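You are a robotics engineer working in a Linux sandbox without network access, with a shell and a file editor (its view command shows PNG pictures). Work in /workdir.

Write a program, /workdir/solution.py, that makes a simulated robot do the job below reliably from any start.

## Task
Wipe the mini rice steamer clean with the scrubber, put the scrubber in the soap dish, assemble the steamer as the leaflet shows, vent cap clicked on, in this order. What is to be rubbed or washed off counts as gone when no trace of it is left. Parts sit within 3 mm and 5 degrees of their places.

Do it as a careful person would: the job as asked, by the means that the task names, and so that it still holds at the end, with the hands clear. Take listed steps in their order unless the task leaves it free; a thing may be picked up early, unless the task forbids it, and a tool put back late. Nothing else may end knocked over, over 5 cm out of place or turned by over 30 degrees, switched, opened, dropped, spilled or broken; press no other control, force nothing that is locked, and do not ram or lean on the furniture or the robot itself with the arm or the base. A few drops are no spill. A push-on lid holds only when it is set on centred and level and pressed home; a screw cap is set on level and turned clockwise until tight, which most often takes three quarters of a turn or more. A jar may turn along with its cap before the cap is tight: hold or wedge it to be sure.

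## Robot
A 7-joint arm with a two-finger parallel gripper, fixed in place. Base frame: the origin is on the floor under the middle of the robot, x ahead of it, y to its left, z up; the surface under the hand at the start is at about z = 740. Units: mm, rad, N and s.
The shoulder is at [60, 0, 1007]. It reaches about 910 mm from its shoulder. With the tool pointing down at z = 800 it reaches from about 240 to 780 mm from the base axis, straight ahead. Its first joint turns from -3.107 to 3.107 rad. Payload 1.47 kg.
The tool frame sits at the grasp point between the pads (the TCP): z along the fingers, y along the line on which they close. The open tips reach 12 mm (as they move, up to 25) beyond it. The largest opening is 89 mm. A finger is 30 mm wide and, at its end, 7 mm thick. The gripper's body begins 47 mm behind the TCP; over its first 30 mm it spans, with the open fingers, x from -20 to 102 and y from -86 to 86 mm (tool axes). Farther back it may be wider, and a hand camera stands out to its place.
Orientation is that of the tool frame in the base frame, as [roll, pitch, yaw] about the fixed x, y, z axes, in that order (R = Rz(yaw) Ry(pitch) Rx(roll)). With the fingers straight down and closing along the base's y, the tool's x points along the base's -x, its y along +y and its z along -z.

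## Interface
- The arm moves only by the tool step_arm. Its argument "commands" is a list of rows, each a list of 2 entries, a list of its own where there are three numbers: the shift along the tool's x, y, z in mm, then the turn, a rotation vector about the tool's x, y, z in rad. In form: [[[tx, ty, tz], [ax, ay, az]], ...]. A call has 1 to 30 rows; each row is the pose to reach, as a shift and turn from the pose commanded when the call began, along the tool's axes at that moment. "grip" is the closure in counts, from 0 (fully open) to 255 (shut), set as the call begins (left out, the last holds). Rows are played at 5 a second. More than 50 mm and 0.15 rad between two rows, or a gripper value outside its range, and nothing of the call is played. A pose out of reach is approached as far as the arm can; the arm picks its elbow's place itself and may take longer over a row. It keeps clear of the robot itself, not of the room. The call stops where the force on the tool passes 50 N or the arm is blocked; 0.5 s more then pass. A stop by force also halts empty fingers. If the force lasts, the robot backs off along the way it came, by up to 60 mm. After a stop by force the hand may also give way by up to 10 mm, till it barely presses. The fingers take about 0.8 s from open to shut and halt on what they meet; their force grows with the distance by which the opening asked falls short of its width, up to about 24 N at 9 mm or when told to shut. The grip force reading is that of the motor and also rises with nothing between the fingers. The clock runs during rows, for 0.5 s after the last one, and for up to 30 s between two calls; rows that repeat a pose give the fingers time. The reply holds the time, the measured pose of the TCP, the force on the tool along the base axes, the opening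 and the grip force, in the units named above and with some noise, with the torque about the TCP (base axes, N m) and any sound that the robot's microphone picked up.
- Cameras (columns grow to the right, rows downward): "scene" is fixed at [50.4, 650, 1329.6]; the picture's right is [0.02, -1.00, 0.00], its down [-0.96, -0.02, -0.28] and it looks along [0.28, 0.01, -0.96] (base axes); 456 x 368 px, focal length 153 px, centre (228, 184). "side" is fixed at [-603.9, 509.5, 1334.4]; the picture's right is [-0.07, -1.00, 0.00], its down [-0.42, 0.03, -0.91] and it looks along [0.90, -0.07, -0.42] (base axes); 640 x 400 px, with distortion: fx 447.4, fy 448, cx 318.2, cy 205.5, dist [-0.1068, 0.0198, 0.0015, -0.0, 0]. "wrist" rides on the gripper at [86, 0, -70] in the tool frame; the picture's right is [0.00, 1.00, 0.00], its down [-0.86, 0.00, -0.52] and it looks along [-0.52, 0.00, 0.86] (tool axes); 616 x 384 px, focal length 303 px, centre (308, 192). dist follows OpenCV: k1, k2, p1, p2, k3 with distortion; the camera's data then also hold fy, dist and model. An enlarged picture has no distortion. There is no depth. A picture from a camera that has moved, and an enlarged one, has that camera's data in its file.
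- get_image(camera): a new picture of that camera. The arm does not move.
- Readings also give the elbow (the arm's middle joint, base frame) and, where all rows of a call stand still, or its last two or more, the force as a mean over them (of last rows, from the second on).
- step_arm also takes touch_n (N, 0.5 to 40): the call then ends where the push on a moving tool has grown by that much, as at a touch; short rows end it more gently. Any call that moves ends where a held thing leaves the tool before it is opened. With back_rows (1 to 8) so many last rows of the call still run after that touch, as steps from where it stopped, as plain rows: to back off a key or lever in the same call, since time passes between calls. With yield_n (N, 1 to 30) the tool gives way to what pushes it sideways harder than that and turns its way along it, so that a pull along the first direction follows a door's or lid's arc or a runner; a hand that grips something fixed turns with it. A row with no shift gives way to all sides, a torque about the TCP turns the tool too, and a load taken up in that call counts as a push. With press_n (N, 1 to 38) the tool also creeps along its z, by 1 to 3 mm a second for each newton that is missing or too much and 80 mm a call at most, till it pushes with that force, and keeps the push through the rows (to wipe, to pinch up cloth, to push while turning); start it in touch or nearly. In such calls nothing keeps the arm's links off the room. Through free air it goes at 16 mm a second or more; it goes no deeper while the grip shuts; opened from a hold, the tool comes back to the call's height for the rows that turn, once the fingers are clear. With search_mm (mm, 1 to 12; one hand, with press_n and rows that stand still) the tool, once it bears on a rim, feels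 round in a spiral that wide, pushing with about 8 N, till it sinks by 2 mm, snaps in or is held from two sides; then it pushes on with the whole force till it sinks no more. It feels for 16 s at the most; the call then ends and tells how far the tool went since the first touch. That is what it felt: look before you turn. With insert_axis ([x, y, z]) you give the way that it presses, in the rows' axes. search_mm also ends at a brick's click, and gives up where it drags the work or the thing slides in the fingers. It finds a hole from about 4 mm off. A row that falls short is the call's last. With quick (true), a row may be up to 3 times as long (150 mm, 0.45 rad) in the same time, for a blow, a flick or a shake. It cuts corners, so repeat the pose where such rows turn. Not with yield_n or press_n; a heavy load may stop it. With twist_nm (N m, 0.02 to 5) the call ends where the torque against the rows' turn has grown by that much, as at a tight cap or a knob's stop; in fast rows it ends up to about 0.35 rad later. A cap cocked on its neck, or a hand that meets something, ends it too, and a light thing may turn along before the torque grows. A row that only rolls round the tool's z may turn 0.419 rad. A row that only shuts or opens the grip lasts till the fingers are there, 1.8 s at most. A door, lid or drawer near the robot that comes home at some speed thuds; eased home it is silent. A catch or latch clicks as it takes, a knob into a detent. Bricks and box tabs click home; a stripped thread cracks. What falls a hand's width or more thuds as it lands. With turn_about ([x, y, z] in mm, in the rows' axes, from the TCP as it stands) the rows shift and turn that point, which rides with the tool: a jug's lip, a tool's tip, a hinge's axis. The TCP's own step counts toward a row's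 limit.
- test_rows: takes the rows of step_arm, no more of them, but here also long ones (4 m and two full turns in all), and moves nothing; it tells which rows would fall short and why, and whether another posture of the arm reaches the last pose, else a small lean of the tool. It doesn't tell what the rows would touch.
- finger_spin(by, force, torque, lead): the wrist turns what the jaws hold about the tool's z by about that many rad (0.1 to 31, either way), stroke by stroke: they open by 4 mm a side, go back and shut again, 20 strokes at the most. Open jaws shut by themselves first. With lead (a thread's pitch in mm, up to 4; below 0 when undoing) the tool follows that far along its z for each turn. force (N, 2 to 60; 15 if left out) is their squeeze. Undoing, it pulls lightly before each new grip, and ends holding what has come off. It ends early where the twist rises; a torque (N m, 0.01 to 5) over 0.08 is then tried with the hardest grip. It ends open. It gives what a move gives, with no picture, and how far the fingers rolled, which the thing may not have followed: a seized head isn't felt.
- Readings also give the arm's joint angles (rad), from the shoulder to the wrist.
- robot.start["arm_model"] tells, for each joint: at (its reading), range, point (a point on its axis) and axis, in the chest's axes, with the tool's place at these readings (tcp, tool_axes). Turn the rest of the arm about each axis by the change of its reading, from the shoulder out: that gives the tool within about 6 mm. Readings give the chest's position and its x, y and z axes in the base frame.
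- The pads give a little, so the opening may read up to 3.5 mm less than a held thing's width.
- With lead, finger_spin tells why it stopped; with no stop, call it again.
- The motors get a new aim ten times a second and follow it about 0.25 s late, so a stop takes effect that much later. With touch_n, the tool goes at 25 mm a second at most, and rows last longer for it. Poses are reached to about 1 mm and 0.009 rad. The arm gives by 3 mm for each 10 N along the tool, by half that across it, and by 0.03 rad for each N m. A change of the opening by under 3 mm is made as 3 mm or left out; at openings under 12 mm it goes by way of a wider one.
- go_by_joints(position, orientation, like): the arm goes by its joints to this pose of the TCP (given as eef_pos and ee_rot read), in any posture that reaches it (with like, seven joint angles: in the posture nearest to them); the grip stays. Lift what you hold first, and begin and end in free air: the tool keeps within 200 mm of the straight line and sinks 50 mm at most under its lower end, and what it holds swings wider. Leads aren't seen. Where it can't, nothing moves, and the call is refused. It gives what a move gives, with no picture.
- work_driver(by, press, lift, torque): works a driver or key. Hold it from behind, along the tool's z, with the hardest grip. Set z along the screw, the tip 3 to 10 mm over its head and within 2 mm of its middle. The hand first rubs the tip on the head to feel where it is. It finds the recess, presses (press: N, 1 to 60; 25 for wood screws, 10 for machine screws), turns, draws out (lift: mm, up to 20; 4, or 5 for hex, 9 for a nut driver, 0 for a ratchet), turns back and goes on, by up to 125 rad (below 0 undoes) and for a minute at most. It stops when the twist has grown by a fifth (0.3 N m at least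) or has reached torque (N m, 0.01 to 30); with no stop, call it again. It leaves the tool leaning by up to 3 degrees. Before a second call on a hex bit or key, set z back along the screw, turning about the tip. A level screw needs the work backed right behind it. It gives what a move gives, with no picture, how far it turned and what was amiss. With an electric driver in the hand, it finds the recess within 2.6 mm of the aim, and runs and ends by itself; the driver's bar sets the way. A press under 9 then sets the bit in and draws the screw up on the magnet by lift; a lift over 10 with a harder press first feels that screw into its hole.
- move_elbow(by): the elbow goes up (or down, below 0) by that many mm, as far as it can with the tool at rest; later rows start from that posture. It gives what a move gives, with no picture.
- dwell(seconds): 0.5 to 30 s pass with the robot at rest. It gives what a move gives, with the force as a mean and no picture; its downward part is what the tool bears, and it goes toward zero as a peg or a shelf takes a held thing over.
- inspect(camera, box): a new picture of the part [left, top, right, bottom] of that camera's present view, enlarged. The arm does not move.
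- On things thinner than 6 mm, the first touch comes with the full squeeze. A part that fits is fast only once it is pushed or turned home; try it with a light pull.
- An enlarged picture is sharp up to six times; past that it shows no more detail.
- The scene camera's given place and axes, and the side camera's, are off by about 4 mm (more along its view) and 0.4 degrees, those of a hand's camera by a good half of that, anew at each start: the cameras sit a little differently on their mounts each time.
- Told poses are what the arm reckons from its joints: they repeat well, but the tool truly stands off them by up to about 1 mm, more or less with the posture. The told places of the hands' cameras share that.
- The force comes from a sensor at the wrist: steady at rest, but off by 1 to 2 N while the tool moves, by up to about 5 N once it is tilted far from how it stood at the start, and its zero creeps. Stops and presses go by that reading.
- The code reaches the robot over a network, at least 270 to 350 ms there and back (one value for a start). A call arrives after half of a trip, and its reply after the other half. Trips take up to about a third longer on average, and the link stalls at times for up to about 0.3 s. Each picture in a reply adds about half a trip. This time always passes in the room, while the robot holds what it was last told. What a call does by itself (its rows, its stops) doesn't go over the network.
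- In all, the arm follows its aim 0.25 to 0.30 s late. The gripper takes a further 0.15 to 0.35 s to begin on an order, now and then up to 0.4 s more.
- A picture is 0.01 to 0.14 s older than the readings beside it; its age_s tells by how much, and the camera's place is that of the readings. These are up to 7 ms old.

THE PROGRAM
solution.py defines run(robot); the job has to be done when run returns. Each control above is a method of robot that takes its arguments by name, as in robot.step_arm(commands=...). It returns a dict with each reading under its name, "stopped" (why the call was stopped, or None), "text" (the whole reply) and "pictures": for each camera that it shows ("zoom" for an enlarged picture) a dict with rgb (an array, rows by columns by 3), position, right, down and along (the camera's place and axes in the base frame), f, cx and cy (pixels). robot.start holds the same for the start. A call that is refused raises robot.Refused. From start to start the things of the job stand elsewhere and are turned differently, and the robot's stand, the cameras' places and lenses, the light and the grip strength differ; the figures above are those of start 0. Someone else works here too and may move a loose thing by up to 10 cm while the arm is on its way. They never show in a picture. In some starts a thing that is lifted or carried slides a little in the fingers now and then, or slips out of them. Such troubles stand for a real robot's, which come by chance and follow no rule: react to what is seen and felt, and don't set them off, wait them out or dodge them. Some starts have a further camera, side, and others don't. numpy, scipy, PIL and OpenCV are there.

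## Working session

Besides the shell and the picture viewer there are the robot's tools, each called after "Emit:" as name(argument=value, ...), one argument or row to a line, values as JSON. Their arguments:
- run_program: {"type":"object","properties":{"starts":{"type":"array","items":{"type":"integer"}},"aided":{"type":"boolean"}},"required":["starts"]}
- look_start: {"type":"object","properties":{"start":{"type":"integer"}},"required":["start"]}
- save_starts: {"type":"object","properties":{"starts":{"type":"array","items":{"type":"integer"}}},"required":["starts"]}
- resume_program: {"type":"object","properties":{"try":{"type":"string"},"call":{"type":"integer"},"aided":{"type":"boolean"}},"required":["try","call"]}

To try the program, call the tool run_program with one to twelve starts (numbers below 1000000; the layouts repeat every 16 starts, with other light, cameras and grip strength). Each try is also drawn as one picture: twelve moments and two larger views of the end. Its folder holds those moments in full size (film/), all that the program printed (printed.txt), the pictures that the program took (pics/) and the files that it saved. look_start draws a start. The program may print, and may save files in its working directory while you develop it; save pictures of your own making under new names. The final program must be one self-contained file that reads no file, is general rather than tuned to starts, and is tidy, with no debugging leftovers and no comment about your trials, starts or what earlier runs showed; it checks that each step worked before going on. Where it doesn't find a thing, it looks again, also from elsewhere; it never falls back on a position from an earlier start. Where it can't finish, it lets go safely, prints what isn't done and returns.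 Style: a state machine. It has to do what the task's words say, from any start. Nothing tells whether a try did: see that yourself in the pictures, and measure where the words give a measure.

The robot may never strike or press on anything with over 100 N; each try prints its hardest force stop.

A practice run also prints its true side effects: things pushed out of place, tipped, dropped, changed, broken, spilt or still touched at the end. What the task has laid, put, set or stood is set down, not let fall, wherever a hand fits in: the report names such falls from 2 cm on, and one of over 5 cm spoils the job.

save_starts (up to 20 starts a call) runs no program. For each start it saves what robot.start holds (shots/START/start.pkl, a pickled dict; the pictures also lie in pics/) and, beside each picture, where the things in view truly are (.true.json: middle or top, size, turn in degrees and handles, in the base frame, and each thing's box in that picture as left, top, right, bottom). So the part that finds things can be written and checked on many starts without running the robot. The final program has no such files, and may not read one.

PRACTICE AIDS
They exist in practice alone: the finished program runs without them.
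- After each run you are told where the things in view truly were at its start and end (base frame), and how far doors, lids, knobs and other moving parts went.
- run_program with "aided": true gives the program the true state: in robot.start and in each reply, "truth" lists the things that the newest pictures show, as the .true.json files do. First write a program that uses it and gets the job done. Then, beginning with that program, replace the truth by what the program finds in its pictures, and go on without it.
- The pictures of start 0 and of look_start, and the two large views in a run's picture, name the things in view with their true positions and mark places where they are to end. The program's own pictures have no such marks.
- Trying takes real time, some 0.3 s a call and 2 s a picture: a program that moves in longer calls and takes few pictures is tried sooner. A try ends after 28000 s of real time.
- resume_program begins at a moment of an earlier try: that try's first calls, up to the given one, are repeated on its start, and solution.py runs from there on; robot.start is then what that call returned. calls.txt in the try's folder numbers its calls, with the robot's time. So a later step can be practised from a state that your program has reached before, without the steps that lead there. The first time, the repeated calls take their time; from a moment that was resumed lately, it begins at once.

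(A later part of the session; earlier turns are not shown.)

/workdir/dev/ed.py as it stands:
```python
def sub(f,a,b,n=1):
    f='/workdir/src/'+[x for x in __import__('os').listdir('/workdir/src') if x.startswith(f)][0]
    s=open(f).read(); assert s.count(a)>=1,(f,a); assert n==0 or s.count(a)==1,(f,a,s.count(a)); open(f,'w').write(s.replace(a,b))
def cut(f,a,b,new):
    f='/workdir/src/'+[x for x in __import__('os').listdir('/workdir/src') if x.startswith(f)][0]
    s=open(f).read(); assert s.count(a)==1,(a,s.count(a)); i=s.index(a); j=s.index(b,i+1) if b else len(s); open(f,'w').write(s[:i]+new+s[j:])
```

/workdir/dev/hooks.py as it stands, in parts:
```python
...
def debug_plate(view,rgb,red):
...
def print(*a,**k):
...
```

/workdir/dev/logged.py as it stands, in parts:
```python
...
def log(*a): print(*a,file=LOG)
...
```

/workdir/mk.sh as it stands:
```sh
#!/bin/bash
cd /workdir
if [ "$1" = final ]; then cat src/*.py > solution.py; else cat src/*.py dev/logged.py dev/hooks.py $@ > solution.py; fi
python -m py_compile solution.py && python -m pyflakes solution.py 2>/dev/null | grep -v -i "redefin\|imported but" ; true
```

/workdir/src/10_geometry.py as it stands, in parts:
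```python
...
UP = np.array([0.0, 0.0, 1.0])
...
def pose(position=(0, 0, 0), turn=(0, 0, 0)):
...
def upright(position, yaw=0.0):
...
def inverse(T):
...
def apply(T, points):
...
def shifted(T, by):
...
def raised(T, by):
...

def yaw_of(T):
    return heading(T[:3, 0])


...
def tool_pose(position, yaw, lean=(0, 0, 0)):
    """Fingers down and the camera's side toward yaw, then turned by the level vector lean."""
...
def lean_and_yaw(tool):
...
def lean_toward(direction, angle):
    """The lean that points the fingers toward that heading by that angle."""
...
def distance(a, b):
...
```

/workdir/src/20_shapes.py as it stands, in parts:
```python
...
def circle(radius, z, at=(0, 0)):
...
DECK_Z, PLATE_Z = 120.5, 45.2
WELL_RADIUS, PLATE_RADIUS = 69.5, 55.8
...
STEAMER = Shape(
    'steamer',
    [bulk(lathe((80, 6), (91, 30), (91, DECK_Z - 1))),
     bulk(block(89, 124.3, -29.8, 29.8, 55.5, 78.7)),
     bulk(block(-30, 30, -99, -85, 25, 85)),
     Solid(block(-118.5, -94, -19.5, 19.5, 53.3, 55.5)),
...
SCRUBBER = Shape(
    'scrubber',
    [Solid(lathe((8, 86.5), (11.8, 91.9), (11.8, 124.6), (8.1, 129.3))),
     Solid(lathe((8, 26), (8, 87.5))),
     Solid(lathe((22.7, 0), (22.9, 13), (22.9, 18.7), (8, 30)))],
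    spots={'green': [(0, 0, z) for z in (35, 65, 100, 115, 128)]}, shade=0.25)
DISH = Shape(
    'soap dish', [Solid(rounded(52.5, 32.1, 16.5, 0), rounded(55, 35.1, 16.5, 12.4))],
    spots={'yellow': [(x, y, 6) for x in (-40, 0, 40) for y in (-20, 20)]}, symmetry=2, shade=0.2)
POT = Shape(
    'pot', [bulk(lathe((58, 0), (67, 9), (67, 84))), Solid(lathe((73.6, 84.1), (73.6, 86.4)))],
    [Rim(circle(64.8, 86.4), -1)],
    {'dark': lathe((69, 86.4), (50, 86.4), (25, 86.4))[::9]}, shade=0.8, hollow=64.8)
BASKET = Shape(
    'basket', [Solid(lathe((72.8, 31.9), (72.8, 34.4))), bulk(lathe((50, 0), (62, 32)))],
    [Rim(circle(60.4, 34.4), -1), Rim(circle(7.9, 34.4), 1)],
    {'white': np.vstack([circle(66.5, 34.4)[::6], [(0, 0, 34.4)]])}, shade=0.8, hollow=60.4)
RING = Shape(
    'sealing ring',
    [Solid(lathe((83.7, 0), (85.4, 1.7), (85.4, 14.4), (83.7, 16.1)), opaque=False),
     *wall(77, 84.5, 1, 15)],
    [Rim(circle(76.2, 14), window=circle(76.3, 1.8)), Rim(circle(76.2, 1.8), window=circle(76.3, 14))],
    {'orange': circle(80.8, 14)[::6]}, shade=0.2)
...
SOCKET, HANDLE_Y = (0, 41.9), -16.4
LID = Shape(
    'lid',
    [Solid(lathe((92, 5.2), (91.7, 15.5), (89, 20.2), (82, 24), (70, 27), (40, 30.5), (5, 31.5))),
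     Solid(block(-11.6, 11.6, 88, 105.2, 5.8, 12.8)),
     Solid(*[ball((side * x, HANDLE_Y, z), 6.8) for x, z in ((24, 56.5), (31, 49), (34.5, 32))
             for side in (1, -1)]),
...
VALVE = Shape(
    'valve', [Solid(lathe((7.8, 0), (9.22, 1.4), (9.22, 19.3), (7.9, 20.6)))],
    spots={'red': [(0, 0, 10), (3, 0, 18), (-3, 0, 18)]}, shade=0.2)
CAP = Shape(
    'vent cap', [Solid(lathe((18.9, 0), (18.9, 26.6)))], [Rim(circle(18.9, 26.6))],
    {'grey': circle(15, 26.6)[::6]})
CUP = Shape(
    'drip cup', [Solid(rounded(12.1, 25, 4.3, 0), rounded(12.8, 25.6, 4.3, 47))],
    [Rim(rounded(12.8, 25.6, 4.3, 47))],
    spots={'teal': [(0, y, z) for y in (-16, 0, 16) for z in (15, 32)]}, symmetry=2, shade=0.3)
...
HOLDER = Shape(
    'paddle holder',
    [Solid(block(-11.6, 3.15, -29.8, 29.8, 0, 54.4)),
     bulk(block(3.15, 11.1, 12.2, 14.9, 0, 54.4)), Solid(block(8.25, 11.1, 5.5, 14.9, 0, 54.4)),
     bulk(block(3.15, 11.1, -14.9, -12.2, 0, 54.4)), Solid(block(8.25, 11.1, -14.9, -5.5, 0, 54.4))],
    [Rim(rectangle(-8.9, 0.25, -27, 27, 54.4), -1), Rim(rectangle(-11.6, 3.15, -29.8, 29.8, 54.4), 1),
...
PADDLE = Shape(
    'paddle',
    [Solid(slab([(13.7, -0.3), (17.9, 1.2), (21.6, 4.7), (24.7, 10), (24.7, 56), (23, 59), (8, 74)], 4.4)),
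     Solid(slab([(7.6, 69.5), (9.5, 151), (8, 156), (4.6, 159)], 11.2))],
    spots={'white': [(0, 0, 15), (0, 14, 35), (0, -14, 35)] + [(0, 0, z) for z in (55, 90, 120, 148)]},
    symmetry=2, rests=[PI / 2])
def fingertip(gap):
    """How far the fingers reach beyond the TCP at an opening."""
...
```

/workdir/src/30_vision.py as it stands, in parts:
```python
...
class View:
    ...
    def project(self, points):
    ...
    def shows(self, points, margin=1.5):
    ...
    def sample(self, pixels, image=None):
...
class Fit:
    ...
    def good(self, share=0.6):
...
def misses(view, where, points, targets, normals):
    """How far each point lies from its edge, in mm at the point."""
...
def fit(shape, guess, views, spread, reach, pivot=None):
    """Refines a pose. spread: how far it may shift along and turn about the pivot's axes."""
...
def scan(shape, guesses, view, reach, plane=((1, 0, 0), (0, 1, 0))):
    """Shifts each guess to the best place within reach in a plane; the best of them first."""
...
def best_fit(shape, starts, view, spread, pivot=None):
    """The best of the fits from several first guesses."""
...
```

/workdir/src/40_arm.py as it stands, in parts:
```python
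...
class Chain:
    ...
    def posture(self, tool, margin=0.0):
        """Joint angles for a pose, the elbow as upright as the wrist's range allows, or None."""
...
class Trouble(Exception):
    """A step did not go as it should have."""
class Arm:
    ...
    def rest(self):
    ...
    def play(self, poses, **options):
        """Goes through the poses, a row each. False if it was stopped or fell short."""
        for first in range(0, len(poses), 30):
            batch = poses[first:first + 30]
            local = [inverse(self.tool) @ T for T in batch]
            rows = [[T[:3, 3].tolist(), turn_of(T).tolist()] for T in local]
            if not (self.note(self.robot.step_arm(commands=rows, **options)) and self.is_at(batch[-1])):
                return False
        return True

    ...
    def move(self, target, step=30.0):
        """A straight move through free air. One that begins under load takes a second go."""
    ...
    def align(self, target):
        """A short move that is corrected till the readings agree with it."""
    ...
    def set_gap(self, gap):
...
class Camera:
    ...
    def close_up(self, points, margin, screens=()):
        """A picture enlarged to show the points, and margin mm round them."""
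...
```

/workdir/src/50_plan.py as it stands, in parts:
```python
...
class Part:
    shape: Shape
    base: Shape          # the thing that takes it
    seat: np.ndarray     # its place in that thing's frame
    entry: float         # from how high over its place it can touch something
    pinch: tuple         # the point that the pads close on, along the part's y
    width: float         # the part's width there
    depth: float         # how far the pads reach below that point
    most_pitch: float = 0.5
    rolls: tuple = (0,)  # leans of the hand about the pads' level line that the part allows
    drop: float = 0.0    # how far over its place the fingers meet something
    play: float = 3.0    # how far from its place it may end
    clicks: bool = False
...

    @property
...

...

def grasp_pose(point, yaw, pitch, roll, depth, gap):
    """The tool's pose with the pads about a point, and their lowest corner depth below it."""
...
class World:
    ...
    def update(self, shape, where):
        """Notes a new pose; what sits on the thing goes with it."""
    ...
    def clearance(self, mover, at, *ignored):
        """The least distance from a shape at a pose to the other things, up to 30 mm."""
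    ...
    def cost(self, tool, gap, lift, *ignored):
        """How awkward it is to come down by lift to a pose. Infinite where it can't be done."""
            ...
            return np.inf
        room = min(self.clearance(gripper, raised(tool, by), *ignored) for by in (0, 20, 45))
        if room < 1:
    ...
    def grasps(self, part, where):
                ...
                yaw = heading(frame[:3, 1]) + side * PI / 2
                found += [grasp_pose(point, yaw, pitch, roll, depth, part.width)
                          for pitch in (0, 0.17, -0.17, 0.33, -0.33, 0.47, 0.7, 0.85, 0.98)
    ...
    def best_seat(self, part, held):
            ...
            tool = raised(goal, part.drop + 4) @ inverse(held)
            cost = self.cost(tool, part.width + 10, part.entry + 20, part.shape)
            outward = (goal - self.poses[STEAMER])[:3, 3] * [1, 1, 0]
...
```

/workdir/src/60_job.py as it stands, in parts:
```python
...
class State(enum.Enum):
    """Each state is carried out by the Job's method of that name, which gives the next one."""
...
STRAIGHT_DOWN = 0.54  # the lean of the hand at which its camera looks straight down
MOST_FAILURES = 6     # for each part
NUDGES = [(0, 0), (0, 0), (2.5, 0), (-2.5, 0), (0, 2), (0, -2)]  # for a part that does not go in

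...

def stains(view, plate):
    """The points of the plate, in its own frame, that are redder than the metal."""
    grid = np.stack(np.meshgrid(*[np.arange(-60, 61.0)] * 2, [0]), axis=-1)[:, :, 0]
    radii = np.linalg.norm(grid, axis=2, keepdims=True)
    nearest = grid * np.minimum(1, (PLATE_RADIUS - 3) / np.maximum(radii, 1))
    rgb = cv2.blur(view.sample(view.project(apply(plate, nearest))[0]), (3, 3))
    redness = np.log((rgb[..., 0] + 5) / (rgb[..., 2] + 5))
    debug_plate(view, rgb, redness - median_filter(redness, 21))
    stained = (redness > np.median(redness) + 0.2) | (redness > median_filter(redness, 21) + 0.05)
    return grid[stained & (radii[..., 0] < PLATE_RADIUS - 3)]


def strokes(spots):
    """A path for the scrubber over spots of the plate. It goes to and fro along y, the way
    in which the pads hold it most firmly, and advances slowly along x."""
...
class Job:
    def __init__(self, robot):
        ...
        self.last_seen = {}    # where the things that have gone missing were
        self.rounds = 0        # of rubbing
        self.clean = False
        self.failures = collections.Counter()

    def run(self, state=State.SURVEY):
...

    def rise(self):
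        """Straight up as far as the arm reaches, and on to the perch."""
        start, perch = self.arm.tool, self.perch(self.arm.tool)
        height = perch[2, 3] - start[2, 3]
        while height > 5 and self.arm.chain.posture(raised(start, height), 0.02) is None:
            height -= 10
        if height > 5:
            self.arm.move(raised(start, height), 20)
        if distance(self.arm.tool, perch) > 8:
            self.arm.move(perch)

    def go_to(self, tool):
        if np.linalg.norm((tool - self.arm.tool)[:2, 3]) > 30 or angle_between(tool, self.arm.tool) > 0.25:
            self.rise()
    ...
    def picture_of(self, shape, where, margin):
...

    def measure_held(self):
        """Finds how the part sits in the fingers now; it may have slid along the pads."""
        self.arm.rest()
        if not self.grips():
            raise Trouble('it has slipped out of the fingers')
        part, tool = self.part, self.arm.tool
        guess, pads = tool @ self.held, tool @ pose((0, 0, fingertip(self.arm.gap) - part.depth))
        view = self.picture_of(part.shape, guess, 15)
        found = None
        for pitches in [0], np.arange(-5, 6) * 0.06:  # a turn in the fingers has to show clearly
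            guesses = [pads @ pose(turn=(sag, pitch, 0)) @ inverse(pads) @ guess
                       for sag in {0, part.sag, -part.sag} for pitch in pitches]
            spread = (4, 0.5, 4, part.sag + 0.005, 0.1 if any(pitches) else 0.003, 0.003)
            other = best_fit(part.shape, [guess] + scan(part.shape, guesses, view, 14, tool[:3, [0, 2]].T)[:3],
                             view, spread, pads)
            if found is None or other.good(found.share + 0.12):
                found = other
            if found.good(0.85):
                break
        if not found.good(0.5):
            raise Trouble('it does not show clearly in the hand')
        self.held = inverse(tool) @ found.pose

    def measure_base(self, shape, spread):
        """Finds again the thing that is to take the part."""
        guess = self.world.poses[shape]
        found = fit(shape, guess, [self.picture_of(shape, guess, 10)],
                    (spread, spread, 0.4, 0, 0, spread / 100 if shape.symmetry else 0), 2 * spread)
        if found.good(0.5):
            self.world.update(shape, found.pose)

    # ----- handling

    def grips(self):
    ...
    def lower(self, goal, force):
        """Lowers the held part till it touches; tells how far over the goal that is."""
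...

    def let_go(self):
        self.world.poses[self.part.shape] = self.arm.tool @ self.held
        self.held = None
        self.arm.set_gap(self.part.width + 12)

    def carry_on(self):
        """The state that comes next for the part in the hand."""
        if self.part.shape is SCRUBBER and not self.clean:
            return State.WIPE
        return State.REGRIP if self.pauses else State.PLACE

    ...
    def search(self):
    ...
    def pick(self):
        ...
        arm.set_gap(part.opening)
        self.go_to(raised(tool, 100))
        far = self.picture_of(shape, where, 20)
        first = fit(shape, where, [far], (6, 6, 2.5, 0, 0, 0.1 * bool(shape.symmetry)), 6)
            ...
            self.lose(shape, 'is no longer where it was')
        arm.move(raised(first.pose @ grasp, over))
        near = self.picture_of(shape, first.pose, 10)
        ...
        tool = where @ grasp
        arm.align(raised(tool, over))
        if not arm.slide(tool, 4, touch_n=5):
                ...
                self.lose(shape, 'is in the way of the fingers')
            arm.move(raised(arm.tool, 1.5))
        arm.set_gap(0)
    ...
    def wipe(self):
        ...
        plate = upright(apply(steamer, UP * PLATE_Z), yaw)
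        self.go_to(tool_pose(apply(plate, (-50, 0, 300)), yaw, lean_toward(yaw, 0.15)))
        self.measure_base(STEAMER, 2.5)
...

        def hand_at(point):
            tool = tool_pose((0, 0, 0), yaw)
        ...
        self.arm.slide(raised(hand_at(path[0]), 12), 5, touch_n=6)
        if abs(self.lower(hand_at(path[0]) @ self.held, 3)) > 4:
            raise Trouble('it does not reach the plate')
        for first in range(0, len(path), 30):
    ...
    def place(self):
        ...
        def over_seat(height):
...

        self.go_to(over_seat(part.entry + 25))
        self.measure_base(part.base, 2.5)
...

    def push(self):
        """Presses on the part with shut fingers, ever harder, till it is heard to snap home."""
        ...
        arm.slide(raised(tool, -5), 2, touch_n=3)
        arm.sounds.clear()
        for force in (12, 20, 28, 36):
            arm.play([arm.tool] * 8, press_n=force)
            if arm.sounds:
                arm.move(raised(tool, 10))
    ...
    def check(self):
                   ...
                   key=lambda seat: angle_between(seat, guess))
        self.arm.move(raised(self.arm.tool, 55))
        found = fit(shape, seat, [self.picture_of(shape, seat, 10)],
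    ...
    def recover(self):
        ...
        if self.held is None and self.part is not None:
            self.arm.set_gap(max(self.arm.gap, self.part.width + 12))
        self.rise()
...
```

```bash
cd /workdir; cat > /tmp/e.py <<'EOF'
exec(open('/workdir/dev/ed.py').read())
sub('10','''def yaw_of(T):''','''def backed(tool, by):
    """The tool's pose raised within the plane of its pads."""
    way = UP - tool[:3, 1] * tool[2, 1]
    return shifted(tool, way * by / way[2])


def yaw_of(T):''')
cut('50','    drop: float = 0.0 ','def grasp_pose','''    spare: float = 12.0  # how much wider than the part the fingers open to let it go
    drop: float = 0.0    # how far over its place the fingers meet something
    play: float = 3.0    # how far from its place it may end
    clicks: bool = False
    sag: float = 0.0     # by how much it may tip when it is held by its rim

    @property
    def opening(self):
        return self.width + self.spare + 8

    @property
    def hover(self):
        """The height over its place at which it is clear however it hangs."""
        return self.entry + 25 + 100 * self.sag


# The pot is taken with the hand leaning, so that one finger props its wall under the flange.
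PARTS = [
    Part(SCRUBBER, DISH, pose((0, 0, 4)), 10, (0, 0, 111), 23.6, 17, most_pitch=0.35, play=9),
    Part(POT, STEAMER, pose((0, 0, PLATE_Z)), 81, (0, 68.5, 85.2), 10.5, 16, most_pitch=0, rolls=(0.4,),
         spare=18, drop=9, sag=0.3),
    Part(BASKET, POT, pose((0, 0, 54.5)), 32, (0, 0, 25), 15.8, 9),
    Part(RING, STEAMER, pose((0, 0, DECK_Z + 0.5)), 15, (0, 80.2, 12.5), 10.5, 4, most_pitch=0.2,
         drop=5, sag=0.1),
    Part(LID, STEAMER, pose((0, 0, 130.5)), 13, (0, HANDLE_Y, 56.5), 13.6, 12,
         rolls=(0, 0.2, -0.2, 0.38, -0.38)),
    Part(VALVE, LID, pose((*SOCKET, 29.7)), 12, (0, 0, 16.5), 18.4, 4),
    Part(CAP, LID, pose((*SOCKET, 30)), 21, (0, 0, 18), 37.8, 9, clicks=True),
    Part(CUP, STEAMER, pose((107.9, 0, 60.4)), 19, (0, 0, 38), 51, 9),
    Part(HOLDER, STEAMER, pose((-106.4, 0, 55.5)), 41, (-4.2, 0, 45), 59.6, 10),
    Part(PADDLE, HOLDER, pose((-4.3, 0, 3)), 52, (0, 0, 100), 17.5, 4.5, most_pitch=1.0)]


''')
sub('50','grasp_pose(point, yaw, pitch, roll, depth, part.width)','grasp_pose(point, yaw, pitch, side * roll, depth, part.width)')
sub('50','room = min(self.clearance(gripper, raised(tool, by), *ignored) for by in (0, 20, 45))','room = min(self.clearance(gripper, backed(tool, by), *ignored) for by in (0, 20, 45))')
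sub('50','cost = self.cost(tool, part.width + 10, part.entry + 20, part.shape)','cost = self.cost(tool, part.width + 10, part.hover - part.drop, part.shape)')
cut('60','def stains(','def strokes','''def stains(view, plate):
    """The points of the plate, in its own frame, that are redder than the metal."""
    grid = np.stack(np.meshgrid(*[np.arange(-60, 61.0)] * 2, [0]), axis=-1)[:, :, 0]
    radii = np.linalg.norm(grid, axis=2, keepdims=True)
    points = apply(plate, grid * np.minimum(1, (PLATE_RADIUS - 3) / np.maximum(radii, 1)))
    rgb = cv2.blur(view.sample(view.project(points)[0]), (3, 3))
    redness = np.log((rgb[..., 0] + 5) / (rgb[..., 2] + 5))
    debug_plate(view, rgb, redness - median_filter(redness, 21))
    stained = (redness > np.median(redness) + 0.2) | (redness > median_filter(redness, 21) + 0.04)
    stained &= radii[..., 0] < PLATE_RADIUS - 3
    return grid[stained][view.shows(points[stained], 5)]


''')
sub('60','''        self.rounds = 0        # of rubbing
''','''        self.stain = None      # the points of the plate that were dirty at first
        self.rounds = 0        # of rubbing
''')
sub('60','''        self.failures = collections.Counter()
''','''        self.failures, self.misses = collections.Counter(), collections.Counter()
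''')
cut('60','    def rise(self):','    def go_to','''    def rise(self):
        """Up as far as the arm reaches, and on to the perch."""
        start, lifted = self.arm.tool, backed if self.held is None else raised
        height = (self.perch(start) - start)[2, 3]
        while height > 5 and self.arm.chain.posture(lifted(start, height), 0.02) is None:
            height -= 10
        if height > 5:
            self.arm.move(lifted(start, height), 20)
        perch = self.perch(self.arm.tool)
        if distance(self.arm.tool, perch) > 8:
            self.arm.move(perch)

''')
cut('60','    def measure_held(self):','    # ----- handling','''    def measure_held(self):
        """Finds how the part sits in the fingers now, and tells how far it has slid."""
        self.arm.rest()
        if not self.grips():
            raise Trouble('it has slipped out of the fingers')
        part, tool = self.part, self.arm.tool
        guess, pads = tool @ self.held, tool @ pose((0, 0, fingertip(self.arm.gap) - part.depth))
        view = self.picture_of(part.shape, guess, 15 + 100 * part.sag)
        found = None
        for pitches in [0], np.arange(-5, 6) * 0.06:  # a turn in the fingers has to show clearly
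            guesses = [pads @ pose(turn=(sag, pitch, 0)) @ inverse(pads) @ guess
                       for sag in np.arange(-part.sag, part.sag + 0.01, 0.05) for pitch in pitches]
            spread = (4, 0.5, 4, part.sag / 2 + 0.005, 0.1 if any(pitches) else 0.003, 0.003)
            other = best_fit(part.shape, [guess] + scan(part.shape, guesses, view, 14, tool[:3, [0, 2]].T)[:3],
                             view, spread, pads)
            if found is None or other.good(found.share + 0.12):
                found = other
            if found.good(0.85):
                break
        if not found.good(0.5):
            raise Trouble('it does not show clearly in the hand')
        self.held = inverse(tool) @ found.pose
        return np.linalg.norm(apply(found.pose, part.shape.points) - apply(guess, part.shape.points), axis=1).max()

    def measure_base(self, shape, spread):
        """Finds again the thing that is to take the part."""
        guess = self.world.poses[shape]
        found = fit(shape, guess, [self.picture_of(shape, guess, 10)],
                    (spread, spread, 0.4, 0, 0, spread / 100 if shape.symmetry else 0), 2 * spread)
        if found.good(0.5):
            self.world.update(shape, found.pose)

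''')
cut('60','    def let_go(self):','    def carry_on','''    def let_go(self):
        arm, part = self.arm, self.part
        self.world.poses[part.shape] = arm.tool @ self.held
        dip = abs(arm.tool[2, 1]) * part.spare / 2  # of the lower finger as it opens
        if part.drop and dip > 2:
            arm.move(raised(arm.tool, dip))
        self.held = None
        arm.set_gap(part.width + part.spare)

''')
sub('60','''        self.go_to(raised(tool, 100))
        far =''','''        self.go_to(backed(tool, 100))
        far =''')
sub('60','arm.move(raised(first.pose @ grasp, over))','arm.move(backed(first.pose @ grasp, over))')
sub('60','arm.align(raised(tool, over))','arm.align(backed(tool, over))')
sub('60','arm.move(raised(arm.tool, 1.5))','arm.move(backed(arm.tool, 1.5))')
cut('60','        self.go_to(tool_pose(apply(plate, (-50, 0, 300))','        def hand_at','''        self.go_to(tool_pose(apply(plate, (-85, 80, 310)), yaw, lean_toward(yaw, 0.18)))
        self.measure_base(STEAMER, 2.5)
        plate[:3, 3] = apply(self.world.poses[STEAMER], UP * PLATE_Z)
        spots = stains(self.camera.close_up(apply(plate, circle(PLATE_RADIUS, 0)), 8,
                                            [(SCRUBBER, self.arm.tool @ self.held)]), plate)
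        if self.rounds >= 2 and len(spots) < 4:
            self.clean = True
            return self.carry_on()
        if self.rounds >= 4 + self.failures[self.part]:
            raise Trouble('the stain does not come off')
        if self.stain is None:
            self.stain = spots if len(spots) > 50 else circle(PLATE_RADIUS, 0)
        path = strokes(np.vstack([self.stain, spots]))

''')
sub('60',"@ self.held, 3)) > 4:\n            raise Trouble('it does not reach","@ self.held, 3)) > 10:\n            raise Trouble('it does not reach")
cut('60','        self.go_to(over_seat(part.entry + 25))','    def push','''        self.go_to(over_seat(part.hover))
        self.measure_base(part.base, 2.5)
        self.measure_held()
        for _ in range(3):
            arm.move(over_seat(part.entry + 6), 10)
            if self.measure_held() < 2.5:
                break
        self.measure_base(part.base, 0.7)
        aside = apply(upright((0, 0, 0), lean_and_yaw(arm.tool)[1]), NUDGES[self.misses[part] % len(NUDGES)])
        arm.align(shifted(over_seat(part.entry + 6), aside))
        arm.sounds.clear()
        short = self.lower(shifted(world.poses[part.base] @ seat, aside), 4)
        print(f'{part.shape.name}: short by {short:.1f}')
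        if not -4 < short < part.drop + 4:
            self.misses[part] += 1
            raise Trouble('it does not go into its place')
        self.let_go()
        return State.PUSH if part.clicks else State.CHECK

''')
sub('60','NUDGES = [(0, 0), (0, 0), (2.5, 0), (-2.5, 0), (0, 2), (0, -2)]  # for a part that does not go in','''# What is tried, one after another, for a part that does not go into its place
NUDGES = [(0, 0, 0), (0, 0, 0), (2, 0, 0), (-2, 0, 0), (0, 2, 0), (0, -2, 0)]''')
sub('60','MOST_FAILURES = 6 ','MOST_FAILURES = 9 ')
sub('60','''        arm.sounds.clear()
        for force''','''        for force''')
sub('60','if arm.sounds:',"if re.search('snap|click', ' '.join(arm.sounds)):")
sub('60','self.arm.move(raised(self.arm.tool, 55))','self.arm.move(backed(self.arm.tool, 55))')
sub('60','max(self.arm.gap, self.part.width + 12)','max(self.arm.gap, self.part.width + self.part.spare)')
EOF
python /tmp/e.py && cat dev/p1.py && OMP_NUM_THREADS=1 python dev/p1.py 1 2 3 10 2>&1 | cut -c1-200 | grep -i "pot\|start\|error"; ./mk.sh
```

```text
exec(open('/workdir/dev/c1.py').read())
for n in map(int,sys.argv[1:]):
    ch=Chain(pickle.load(open(f'/workdir/shots/{n}/start.pkl','rb'))); W=World(ch); W.poses=start_truth(n); out=[]; W.note_area()
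    for p in PARTS:
        t=time.time(); wh=W.poses[p.shape]; c,T=W.best_grasp(p,wh,W.best_seat); txt=''
        if T is None or c>7:
            c0=c; PS=W.pauses(p); c,T=W.best_grasp(p,wh,lambda a,b:W.best_pause(a,b,PS))
            if T is None: out.append(p.shape.name+' FAIL'); continue
            txt='[%.1f pause l%d]'%(c0,np.degrees(lean_of(T))); wh=W.best_pause(p,inverse(T)@wh,PS)[1]; c,T=W.best_grasp(p,wh,W.best_seat)
        H=inverse(T)@wh; c2,seat=W.best_seat(p,H); G=W.poses[p.base]@seat
        out.append('%s%s %.1f/%.1f l%d q%d/%d t%.0f'%(p.shape.name[-6:],txt,c-c2,c2,np.degrees(lean_of(T)),np.degrees(ch.posture(T)[6]),np.degrees(ch.posture(G@inverse(H))[6]),time.time()-t))
        W.vacated.append((W.poses[p.shape][:3,3],p.shape.radius if p.shape.symmetry==0 or p.shape is LID else 0)); W.poses[p.shape]=G; W.placed.append(p)
    print(n,'; '.join(out),flush=True)
1 rubber 0.0/0.1 l0 q-12/-58 t0; pot 0.6/2.4 l22 q1/41 t0; basket 0.0/0.0 l0 q-2/-5 t0; g ring 0.0/1.5 l0 q0/5 t1; lid 0.0/0.2 l0 q17/99 t0; valve 0.0/1.1 l0 q16/-6 t1; nt cap 0.0/0.4 l0 q0/-6 t1; ip 
2 rubber 0.0/0.1 l0 q-23/92 t0; pot 0.6/2.4 l22 q0/38 t0; basket 0.0/0.0 l0 q-3/-6 t0; g ring 0.0/1.5 l0 q-4/3 t1; lid 0.0/0.1 l0 q6/99 t0; valve 0.0/1.1 l0 q4/-6 t1; nt cap 0.0/0.4 l0 q-3/-6 t1; ip c
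3 rubber 0.2/0.3 l9 q-14/-109 t1; pot 0.6/2.4 l22 q0/30 t0; basket 0.0/0.0 l0 q-5/5 t0; g ring 0.0/1.5 l0 q2/-1 t1; lid 0.1/0.3 l9 q0/104 t0; valve 0.0/1.1 l0 q-5/5 t1; nt cap 0.0/0.4 l0 q1/-9 t0; ip 
10 rubber 0.2/0.1 l0 q-18/-90 t1; pot 0.6/2.4 l22 q-1/-53 t0; basket 0.0/0.0 l0 q-5/0 t0; g ring 0.0/1.5 l0 q5/-6 t1; lid 0.1/0.1 l9 q11/15 t0; valve 0.0/1.0 l0 q5/3 t1; nt cap 0.0/0.4 l0 q-4/3 t0; ip
```

Emit:
run_program(
  starts=[1,3],
  aided=true,
)

```text
start 1: the program ran to its end; ended at 881 s after 469 calls; force stops 0; side effects: none; picture: runs/015_start1/film.png
truly, at the start (base frame, mm): scrubber middle [549.0, 252.0, 809.0], turned 85.0 degrees; mini rice steamer middle [470.0, 65.0, 812.0], turned -90.0 degrees; wand dish top [277.0, 95.0, 744.0], turned 52.0 degrees; mini steamer pot middle [322.0, 321.0, 787.0], turned 85.0 degrees; steam basket middle [330.0, -294.0, 761.0], turned 90.0 degrees; sealing ring middle [511.0, -198.0, 752.0], turned 90.0 degrees; mini steamer lid middle [500.0, 401.0, 776.0], turned 23.0 degrees; steam valve middle [368.0, 457.0, 754.0], turned 85.0 degrees; drip cup middle [286.0, -38.0, 764.0], turned -147.0 degrees; paddle holder middle [289.0, 461.0, 771.0], turned -20.0 degrees; mini rice paddle middle [511.0, -338.0, 750.0], turned 39.0 degrees; vent cap middle [373.0, -174.0, 757.0], turned 90.0 degrees
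truly, at the end (base frame, mm): scrubber middle [277.0, 95.0, 809.0], turned 123.0 degrees; mini rice steamer middle [470.0, 65.0, 812.0], turned -90.0 degrees; wand dish top [277.0, 95.0, 744.0], turned 52.0 degrees; mini steamer pot middle [469.0, 68.0, 829.0], turned -22.0 degrees; steam basket middle [471.0, 68.0, 858.0], turned 148.0 degrees; sealing ring middle [470.0, 69.0, 870.0], turned 135.0 degrees; mini steamer lid middle [475.0, 67.0, 903.0], turned -91.0 degrees; steam valve middle [511.0, 67.0, 911.0], turned 54.0 degrees; drip cup middle [470.0, -41.0, 824.0], turned 90.0 degrees; paddle holder middle [470.0, 175.0, 823.0], turned -90.0 degrees; mini rice paddle middle [471.0, 182.0, 880.0], turned -91.0 degrees; vent cap middle [510.0, 67.0, 915.0], turned 135.0 degrees; dish tray middle [422.0, 367.0, 746.0], turned -95.0 degrees; soap dish middle [277.0, 95.0, 747.0], turned 52.0 degrees; leaflet middle [773.0, 1.0, 873.0], turned -83.0 degrees
scrubber: short by -1.2
scrubber: 1.0 [1.1 0.2 3.8] [-0.1 -0.2 -0. ] 1.0
pot: short by 9.2
pot: 0.5 [-0.2 -0.3 45.5] [ 0.1 -0.1  0. ] 0.97
pick (basket): the basket is no longer where it was
basket: short by 0.1
basket: 1.0 [-0.4  0.8 54.8] [-0.1  0.2  0. ] 0.97
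sealing ring: short by 4.5
sealing ring: 1.0 [ -0.6   0.8 121. ] [-0.2  0.  -0. ] 0.98
lid: short by -0.1
lid: 0.3 [  0.3  -0.1 130.3] [-0.4 -0.2 -0.4] 0.95
valve: short by 0.4
valve: 0.7 [ 0.3 42.5 29.5] [-0.2 -0.1 -0. ] 1.0
vent cap: short by 1.2
vent cap: 0.4 [-0.  41.7 30.3] [-0.4  0.  -0. ] 0.99
drip cup: short by -1.5
drip cup: 2.0 [109.9   0.7  60.1] [-0.2 -0.6  0.1] 1.0
paddle holder: short by -0.9
paddle holder: 0.6 [-106.8    0.4   55.1] [ 0.1 -0.  -0.1] 0.98
pick (paddle): the arm did not get through
pick (paddle): the arm did not get through
paddle: short by 1.1
paddle: 1.4 [-0.9  1.2  3.5] [ 0.3 -3.2 -0.1] 0.93
The steamer is clean and assembled.

start 3: the program ran to its end; ended at 766 s after 406 calls; force stops 0; side effects: none; picture: runs/015_start3/film.png
truly, at the start (base frame, mm): scrubber middle [369.0, 650.0, 809.0], turned 137.0 degrees; mini rice steamer middle [424.0, 438.0, 812.0], turned -45.0 degrees; wand dish top [304.0, 305.0, 744.0], turned 162.0 degrees; mini steamer pot middle [176.0, 511.0, 787.0], turned 137.0 degrees; steam basket middle [580.0, 64.0, 761.0], turned 133.0 degrees; sealing ring middle [649.0, 257.0, 752.0], turned 133.0 degrees; mini steamer lid middle [221.0, 701.0, 776.0], turned 75.0 degrees; steam valve middle [96.0, 630.0, 754.0], turned 137.0 degrees; drip cup middle [400.0, 228.0, 764.0], turned -140.0 degrees; paddle holder middle [45.0, 570.0, 771.0], turned 32.0 degrees; mini rice paddle middle [743.0, 153.0, 750.0], turned 81.0 degrees; vent cap middle [481.0, 131.0, 757.0], turned -14.0 degrees; soap dish middle [304.0, 305.0, 747.0], turned 162.0 degrees
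truly, at the end (base frame, mm): scrubber middle [305.0, 305.0, 809.0], turned -150.0 degrees; mini rice steamer middle [424.0, 438.0, 812.0], turned -45.0 degrees; wand dish top [305.0, 305.0, 744.0], turned 162.0 degrees; mini steamer pot middle [422.0, 440.0, 829.0], turned 61.0 degrees; steam basket middle [423.0, 441.0, 858.0], turned 177.0 degrees; sealing ring middle [421.0, 440.0, 870.0], turned 146.0 degrees; mini steamer lid middle [426.0, 444.0, 903.0], turned -45.0 degrees; steam valve middle [451.0, 469.0, 911.0], turned 92.0 degrees; drip cup middle [498.0, 363.0, 824.0], turned 135.0 degrees; paddle holder middle [346.0, 516.0, 823.0], turned -45.0 degrees; mini rice paddle middle [342.0, 521.0, 880.0], turned -45.0 degrees; vent cap middle [451.0, 469.0, 915.0], turned 31.0 degrees; dish tray middle [200.0, 618.0, 746.0], turned -43.0 degrees; soap dish middle [305.0, 305.0, 747.0], turned 162.0 degrees
scrubber: short by -1.1
scrubber: 0.4 [ 0.5 -0.   4.1] [ 0.1 -0.1  0. ] 1.0
pot: short by 10.1
pot: 0.4 [ 0.   0.5 45.4] [ 0.2 -0.  -0. ] 0.96
basket: short by 0.4
basket: 0.7 [-0.1  0.6 54.8] [-0. -0. -0.] 0.99
sealing ring: short by 6.1
sealing ring: 0.4 [ -0.3   0.3 121.1] [ 0.  -0.2 -0. ] 0.98
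lid: short by -0.1
lid: 0.2 [ -0.1  -0.1 130.5] [-0.3 -0.2  0.3] 0.94
valve: short by 0.3
valve: 0.3 [ 0.3 42.  29.8] [-0.2 -0.3  0. ] 1.0
vent cap: short by 1.3
vent cap: 0.4 [ 0.4 41.9 30. ] [-0.3 -0.5  0. ] 0.98
pick (drip cup): the drip cup is no longer where it was
drip cup: short by -1.1
drip cup: 1.4 [109.5   0.5  60.7] [ 0.  -0.8  0.3] 1.0
paddle holder: short by -0.4
paddle holder: 0.4 [-106.4    0.2   55.1] [ 0.1  0.1 -0.3] 0.96
paddle: short by 0.2
paddle: 0.4 [-1.6  0.2  2.8] [ 0.1 -1.7 -0.3] 0.88
The steamer is clean and assembled.
```

View /workdir/runs/015_start1/film.png

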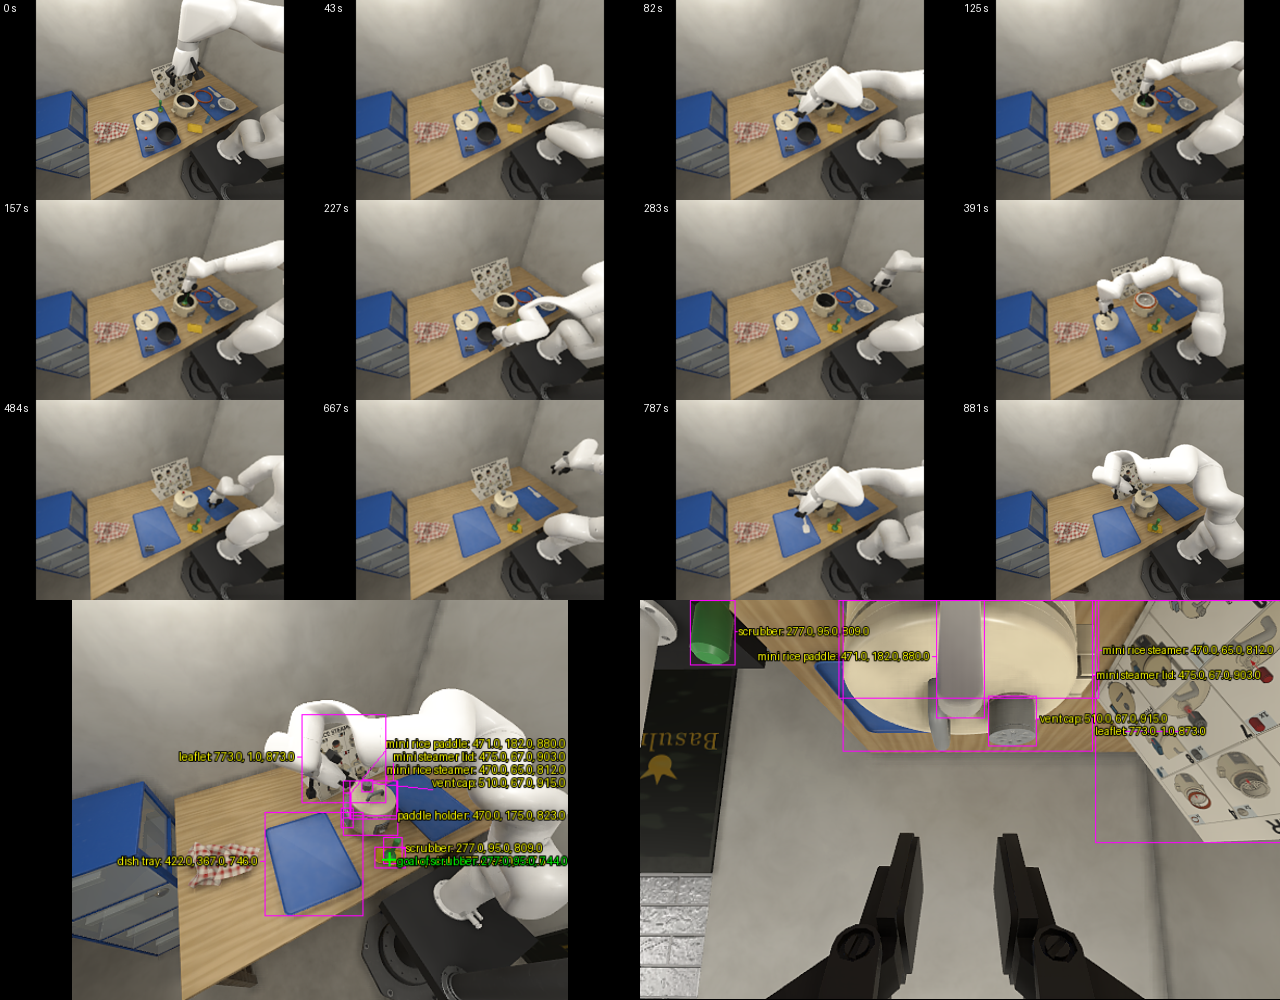

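```bash
cd /workdir; sed -n '/== pick paddle call/,$p' runs/015_start1/log.txt | grep -v "dwell\|inspect\|get_image" | cut -c1-330 | sed 's/M \[[^]]*\]//; s/step_arm//; s/commands/c/' | head -42; grep -h PLATE runs/015*/log.txt
```

```text
== pick paddle call 342
  343 625s  {'c': 4, 'grip': 147} [469.7, 180.0, 907.2] F [-0.6, 0.0, -0.6]  gap 37.1 gf 0.0   
  344 627s  {'c': 5} [468.9, 180.6, 993.4] F [-0.4, 0.1, -0.8]  gap 37.1 gf 0.0   
  345 632s  {'c': 18} [534.6, -337.9, 994.0] F [-0.2, 0.0, -0.6]  gap 37.1 gf 0.0   
  346 633s  {'c': 5} [532.8, -338.2, 872.8] F [-0.6, 0.1, 0.0]  gap 37.1 gf 0.2   
FIT 086_pick_paddle 0.90 n98 [ 513.2 -337.5  750.7] y0.0 t90.0 d [ 1.   0.4 -0.6] [-0.  -0.  -0.1] T [512.0, -338.0, 750.0] y39.0 t90 z[744.0, 757.0]
  349 637s  {'c': 3} [534.2, -338.1, 792.1] F [-0.5, -0.1, -0.1]  gap 37.1 gf 0.0   
FIT 087_pick_paddle 0.95 n84 [ 512.7 -337.5  750.3] y0.1 t90.0 d [-0.4  0.  -0.5] [0.  0.  0.1] T [512.0, -338.0, 750.0] y39.0 t90 z[744.0, 757.0]
FIT 088_pick_paddle 0.93 n182 [ 512.9 -337.6  750.4] y0.1 t90.0 d [ 0.2 -0.   0.1] [-0. -0. -0.] T [512.0, -338.0, 750.0] y39.0 t90 z[744.0, 757.0]
  352 641s  {'c': 6, 'touch_n': 5} [533.3, -337.7, 770.3] F [-0.4, 0.0, -0.4]  gap 37.1 gf 0.1   
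  353 643s  {'c': 4, 'grip': 255} [533.2, -337.7, 770.5] F [-0.4, 0.0, 0.0]  gap 17.9 gf 28.4   
  354 645s  {'c': 4} [533.5, -337.7, 800.4] F [-0.6, -0.2, -0.8]  gap 0.0 gf 20.1 q [-0.61  0.57 -0.01  1.75  0.01  0.82 -0.63] STOP stopped in row 4: the held thing left the tool; the commanded pose is now the measured one
!! Trouble('the arm did not get through')
>> pick (paddle): the arm did not get through
== recover paddle call 354
  355 647s  {'c': 4, 'grip': 170} [533.5, -337.8, 800.5] F [-0.7, 0.0, -0.6]  gap 30.0 gf 0.0   
  356 650s  {'c': 10} [533.0, -337.4, 993.7] F [-0.8, -0.1, -0.5]  gap 30.0 gf 0.1   
== choose paddle call 356
== search paddle call 356
  357 652s  {'c': 4, 'grip': 0} [533.0, -337.5, 993.9] F [-0.7, -0.2, -0.4]  gap 88.5 gf 0.0   
  358 656s  {'c': 15} [405.6, -312.5, 1056.4] F [-0.4, 0.0, -0.5]  gap 88.5 gf 0.1   
== pick paddle call 360
  361 667s  {'c': 4, 'grip': 147} [405.6, -313.0, 1056.2] F [-0.3, -0.3, -0.8]  gap 37.8 gf 0.0   
  362 671s  {'c': 15} [534.5, -338.2, 993.3] F [-0.8, -0.2, -0.4]  gap 37.8 gf 0.0   
  363 673s  {'c': 5} [533.7, -338.6, 872.6] F [-0.5, 0.0, -0.1]  gap 37.8 gf 0.0   
FIT 089_pick_paddle 0.91 n98 [ 514.6 -338.2  751. ] y-0.6 t90.0 d [ 0.7  0.2 -0.4] [-0.  -0.   0.1] T [513.0, -339.0, 750.0] y45.0 t90 z[744.0, 757.0]
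  366 676s  {'c': 3} [535.7, -338.5, 793.3] F [-0.5, 0.0, -0.1]  gap 37.8 gf 0.1   
FIT 090_pick_paddle 0.93 n86 [ 514.2 -338.   750.3] y-0.6 t90.0 d [-0.4  0.2 -0.7] [-0.  0. -0.] T [513.0, -339.0, 750.0] y45.0 t90 z[744.0, 757.0]
FIT 091_pick_paddle 0.93 n184 [ 514.1 -338.1  750.3] y-0.6 t90.0 d [-0.1 -0.1 -0. ] [0. 0. 0.] T [513.0, -339.0, 750.0] y45.0 t90 z[744.0, 757.0]
  369 679s  {'c': 1} [535.4, -338.5, 791.6] F [-0.5, 0.0, -0.4]  gap 37.8 gf 0.0   
  371 682s  {'c': 1} [534.0, -338.5, 791.8] F [-0.5, -0.1, -0.3]  gap 37.8 gf 0.0   
  373 685s  {'c': 6, 'touch_n': 5} [534.1, -338.3, 770.5] F [-0.6, -0.1, -0.4]  gap 37.8 gf 0.1   
  374 687s  {'c': 4, 'grip': 255} [534.1, -338.3, 770.8] F [-0.6, 0.0, -0.2]  gap 17.9 gf 28.0   
  375 689s  {'c': 4} [534.4, -338.2, 801.0] F [-0.5, 0.0, -0.9]  gap 17.9 gf 28.1   
  376 692s  {'c': 10} [533.7, -337.1, 995.2] F [-0.4, 0.1, -1.0]  gap 17.9 gf 28.1   
== regrip paddle call 376
  377 698s  {'c': 25} [340.2, 311.5, 991.1] F [-0.3, -0.3, -1.0]  gap 17.9 gf 27.7   
  378 700s  {'c': 6} [338.3, 312.8, 831.2] F [-0.2, -0.1, -0.5]  gap 17.9 gf 27.8   
FIT 092_measure_held_paddle 0.85 n34 [323.  321.7 811.9] y158.7 t90.1 d [ 2.  -0.2 -0.9] [-0.  0. -0.] T [321.0, 322.0, 811.0] y-128.0 t90 z[804.0, 817.0]
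  381 703s  {'c': 2} [336.9, 312.9, 779.1] F [-0.6, 0.0, -0.6]  gap 17.9 gf 27.9   
  382 705s  {'c': 6, 'touch_n': 3} [337.5, 312.6, 771.0] F [-0.6, -0.1, -0.1]  gap 17.9 gf 27.7 q [ 0.27  0.24  0.55  2.44 -0.26  0.5   1.56] STOP stopped in row 5: the force on the tool changed by as much as was asked; the commanded pose now lies on the row's line, as far along as the tool go
  383 707s  {'c': 4, 'grip': 170} [337.5, 312.6, 771.0] F [-0.6, -0.1, -0.5]  gap 29.6 gf 0.1   
PLATE 6 max 0.384 bright 154 [749, 649, 569, 501, 342]
PLATE 9 max 0.010 bright 160 [0, 0, 0, 0, 0]
PLATE 12 max 0.011 bright 160 [0, 0, 0, 0, 0]
PLATE 6 max 0.388 bright 135 [743, 648, 562, 492, 344]
PLATE 9 max 0.019 bright 124 [0, 0, 0, 0, 0]
PLATE 12 max 0.014 bright 142 [0, 0, 0, 0, 0]
```

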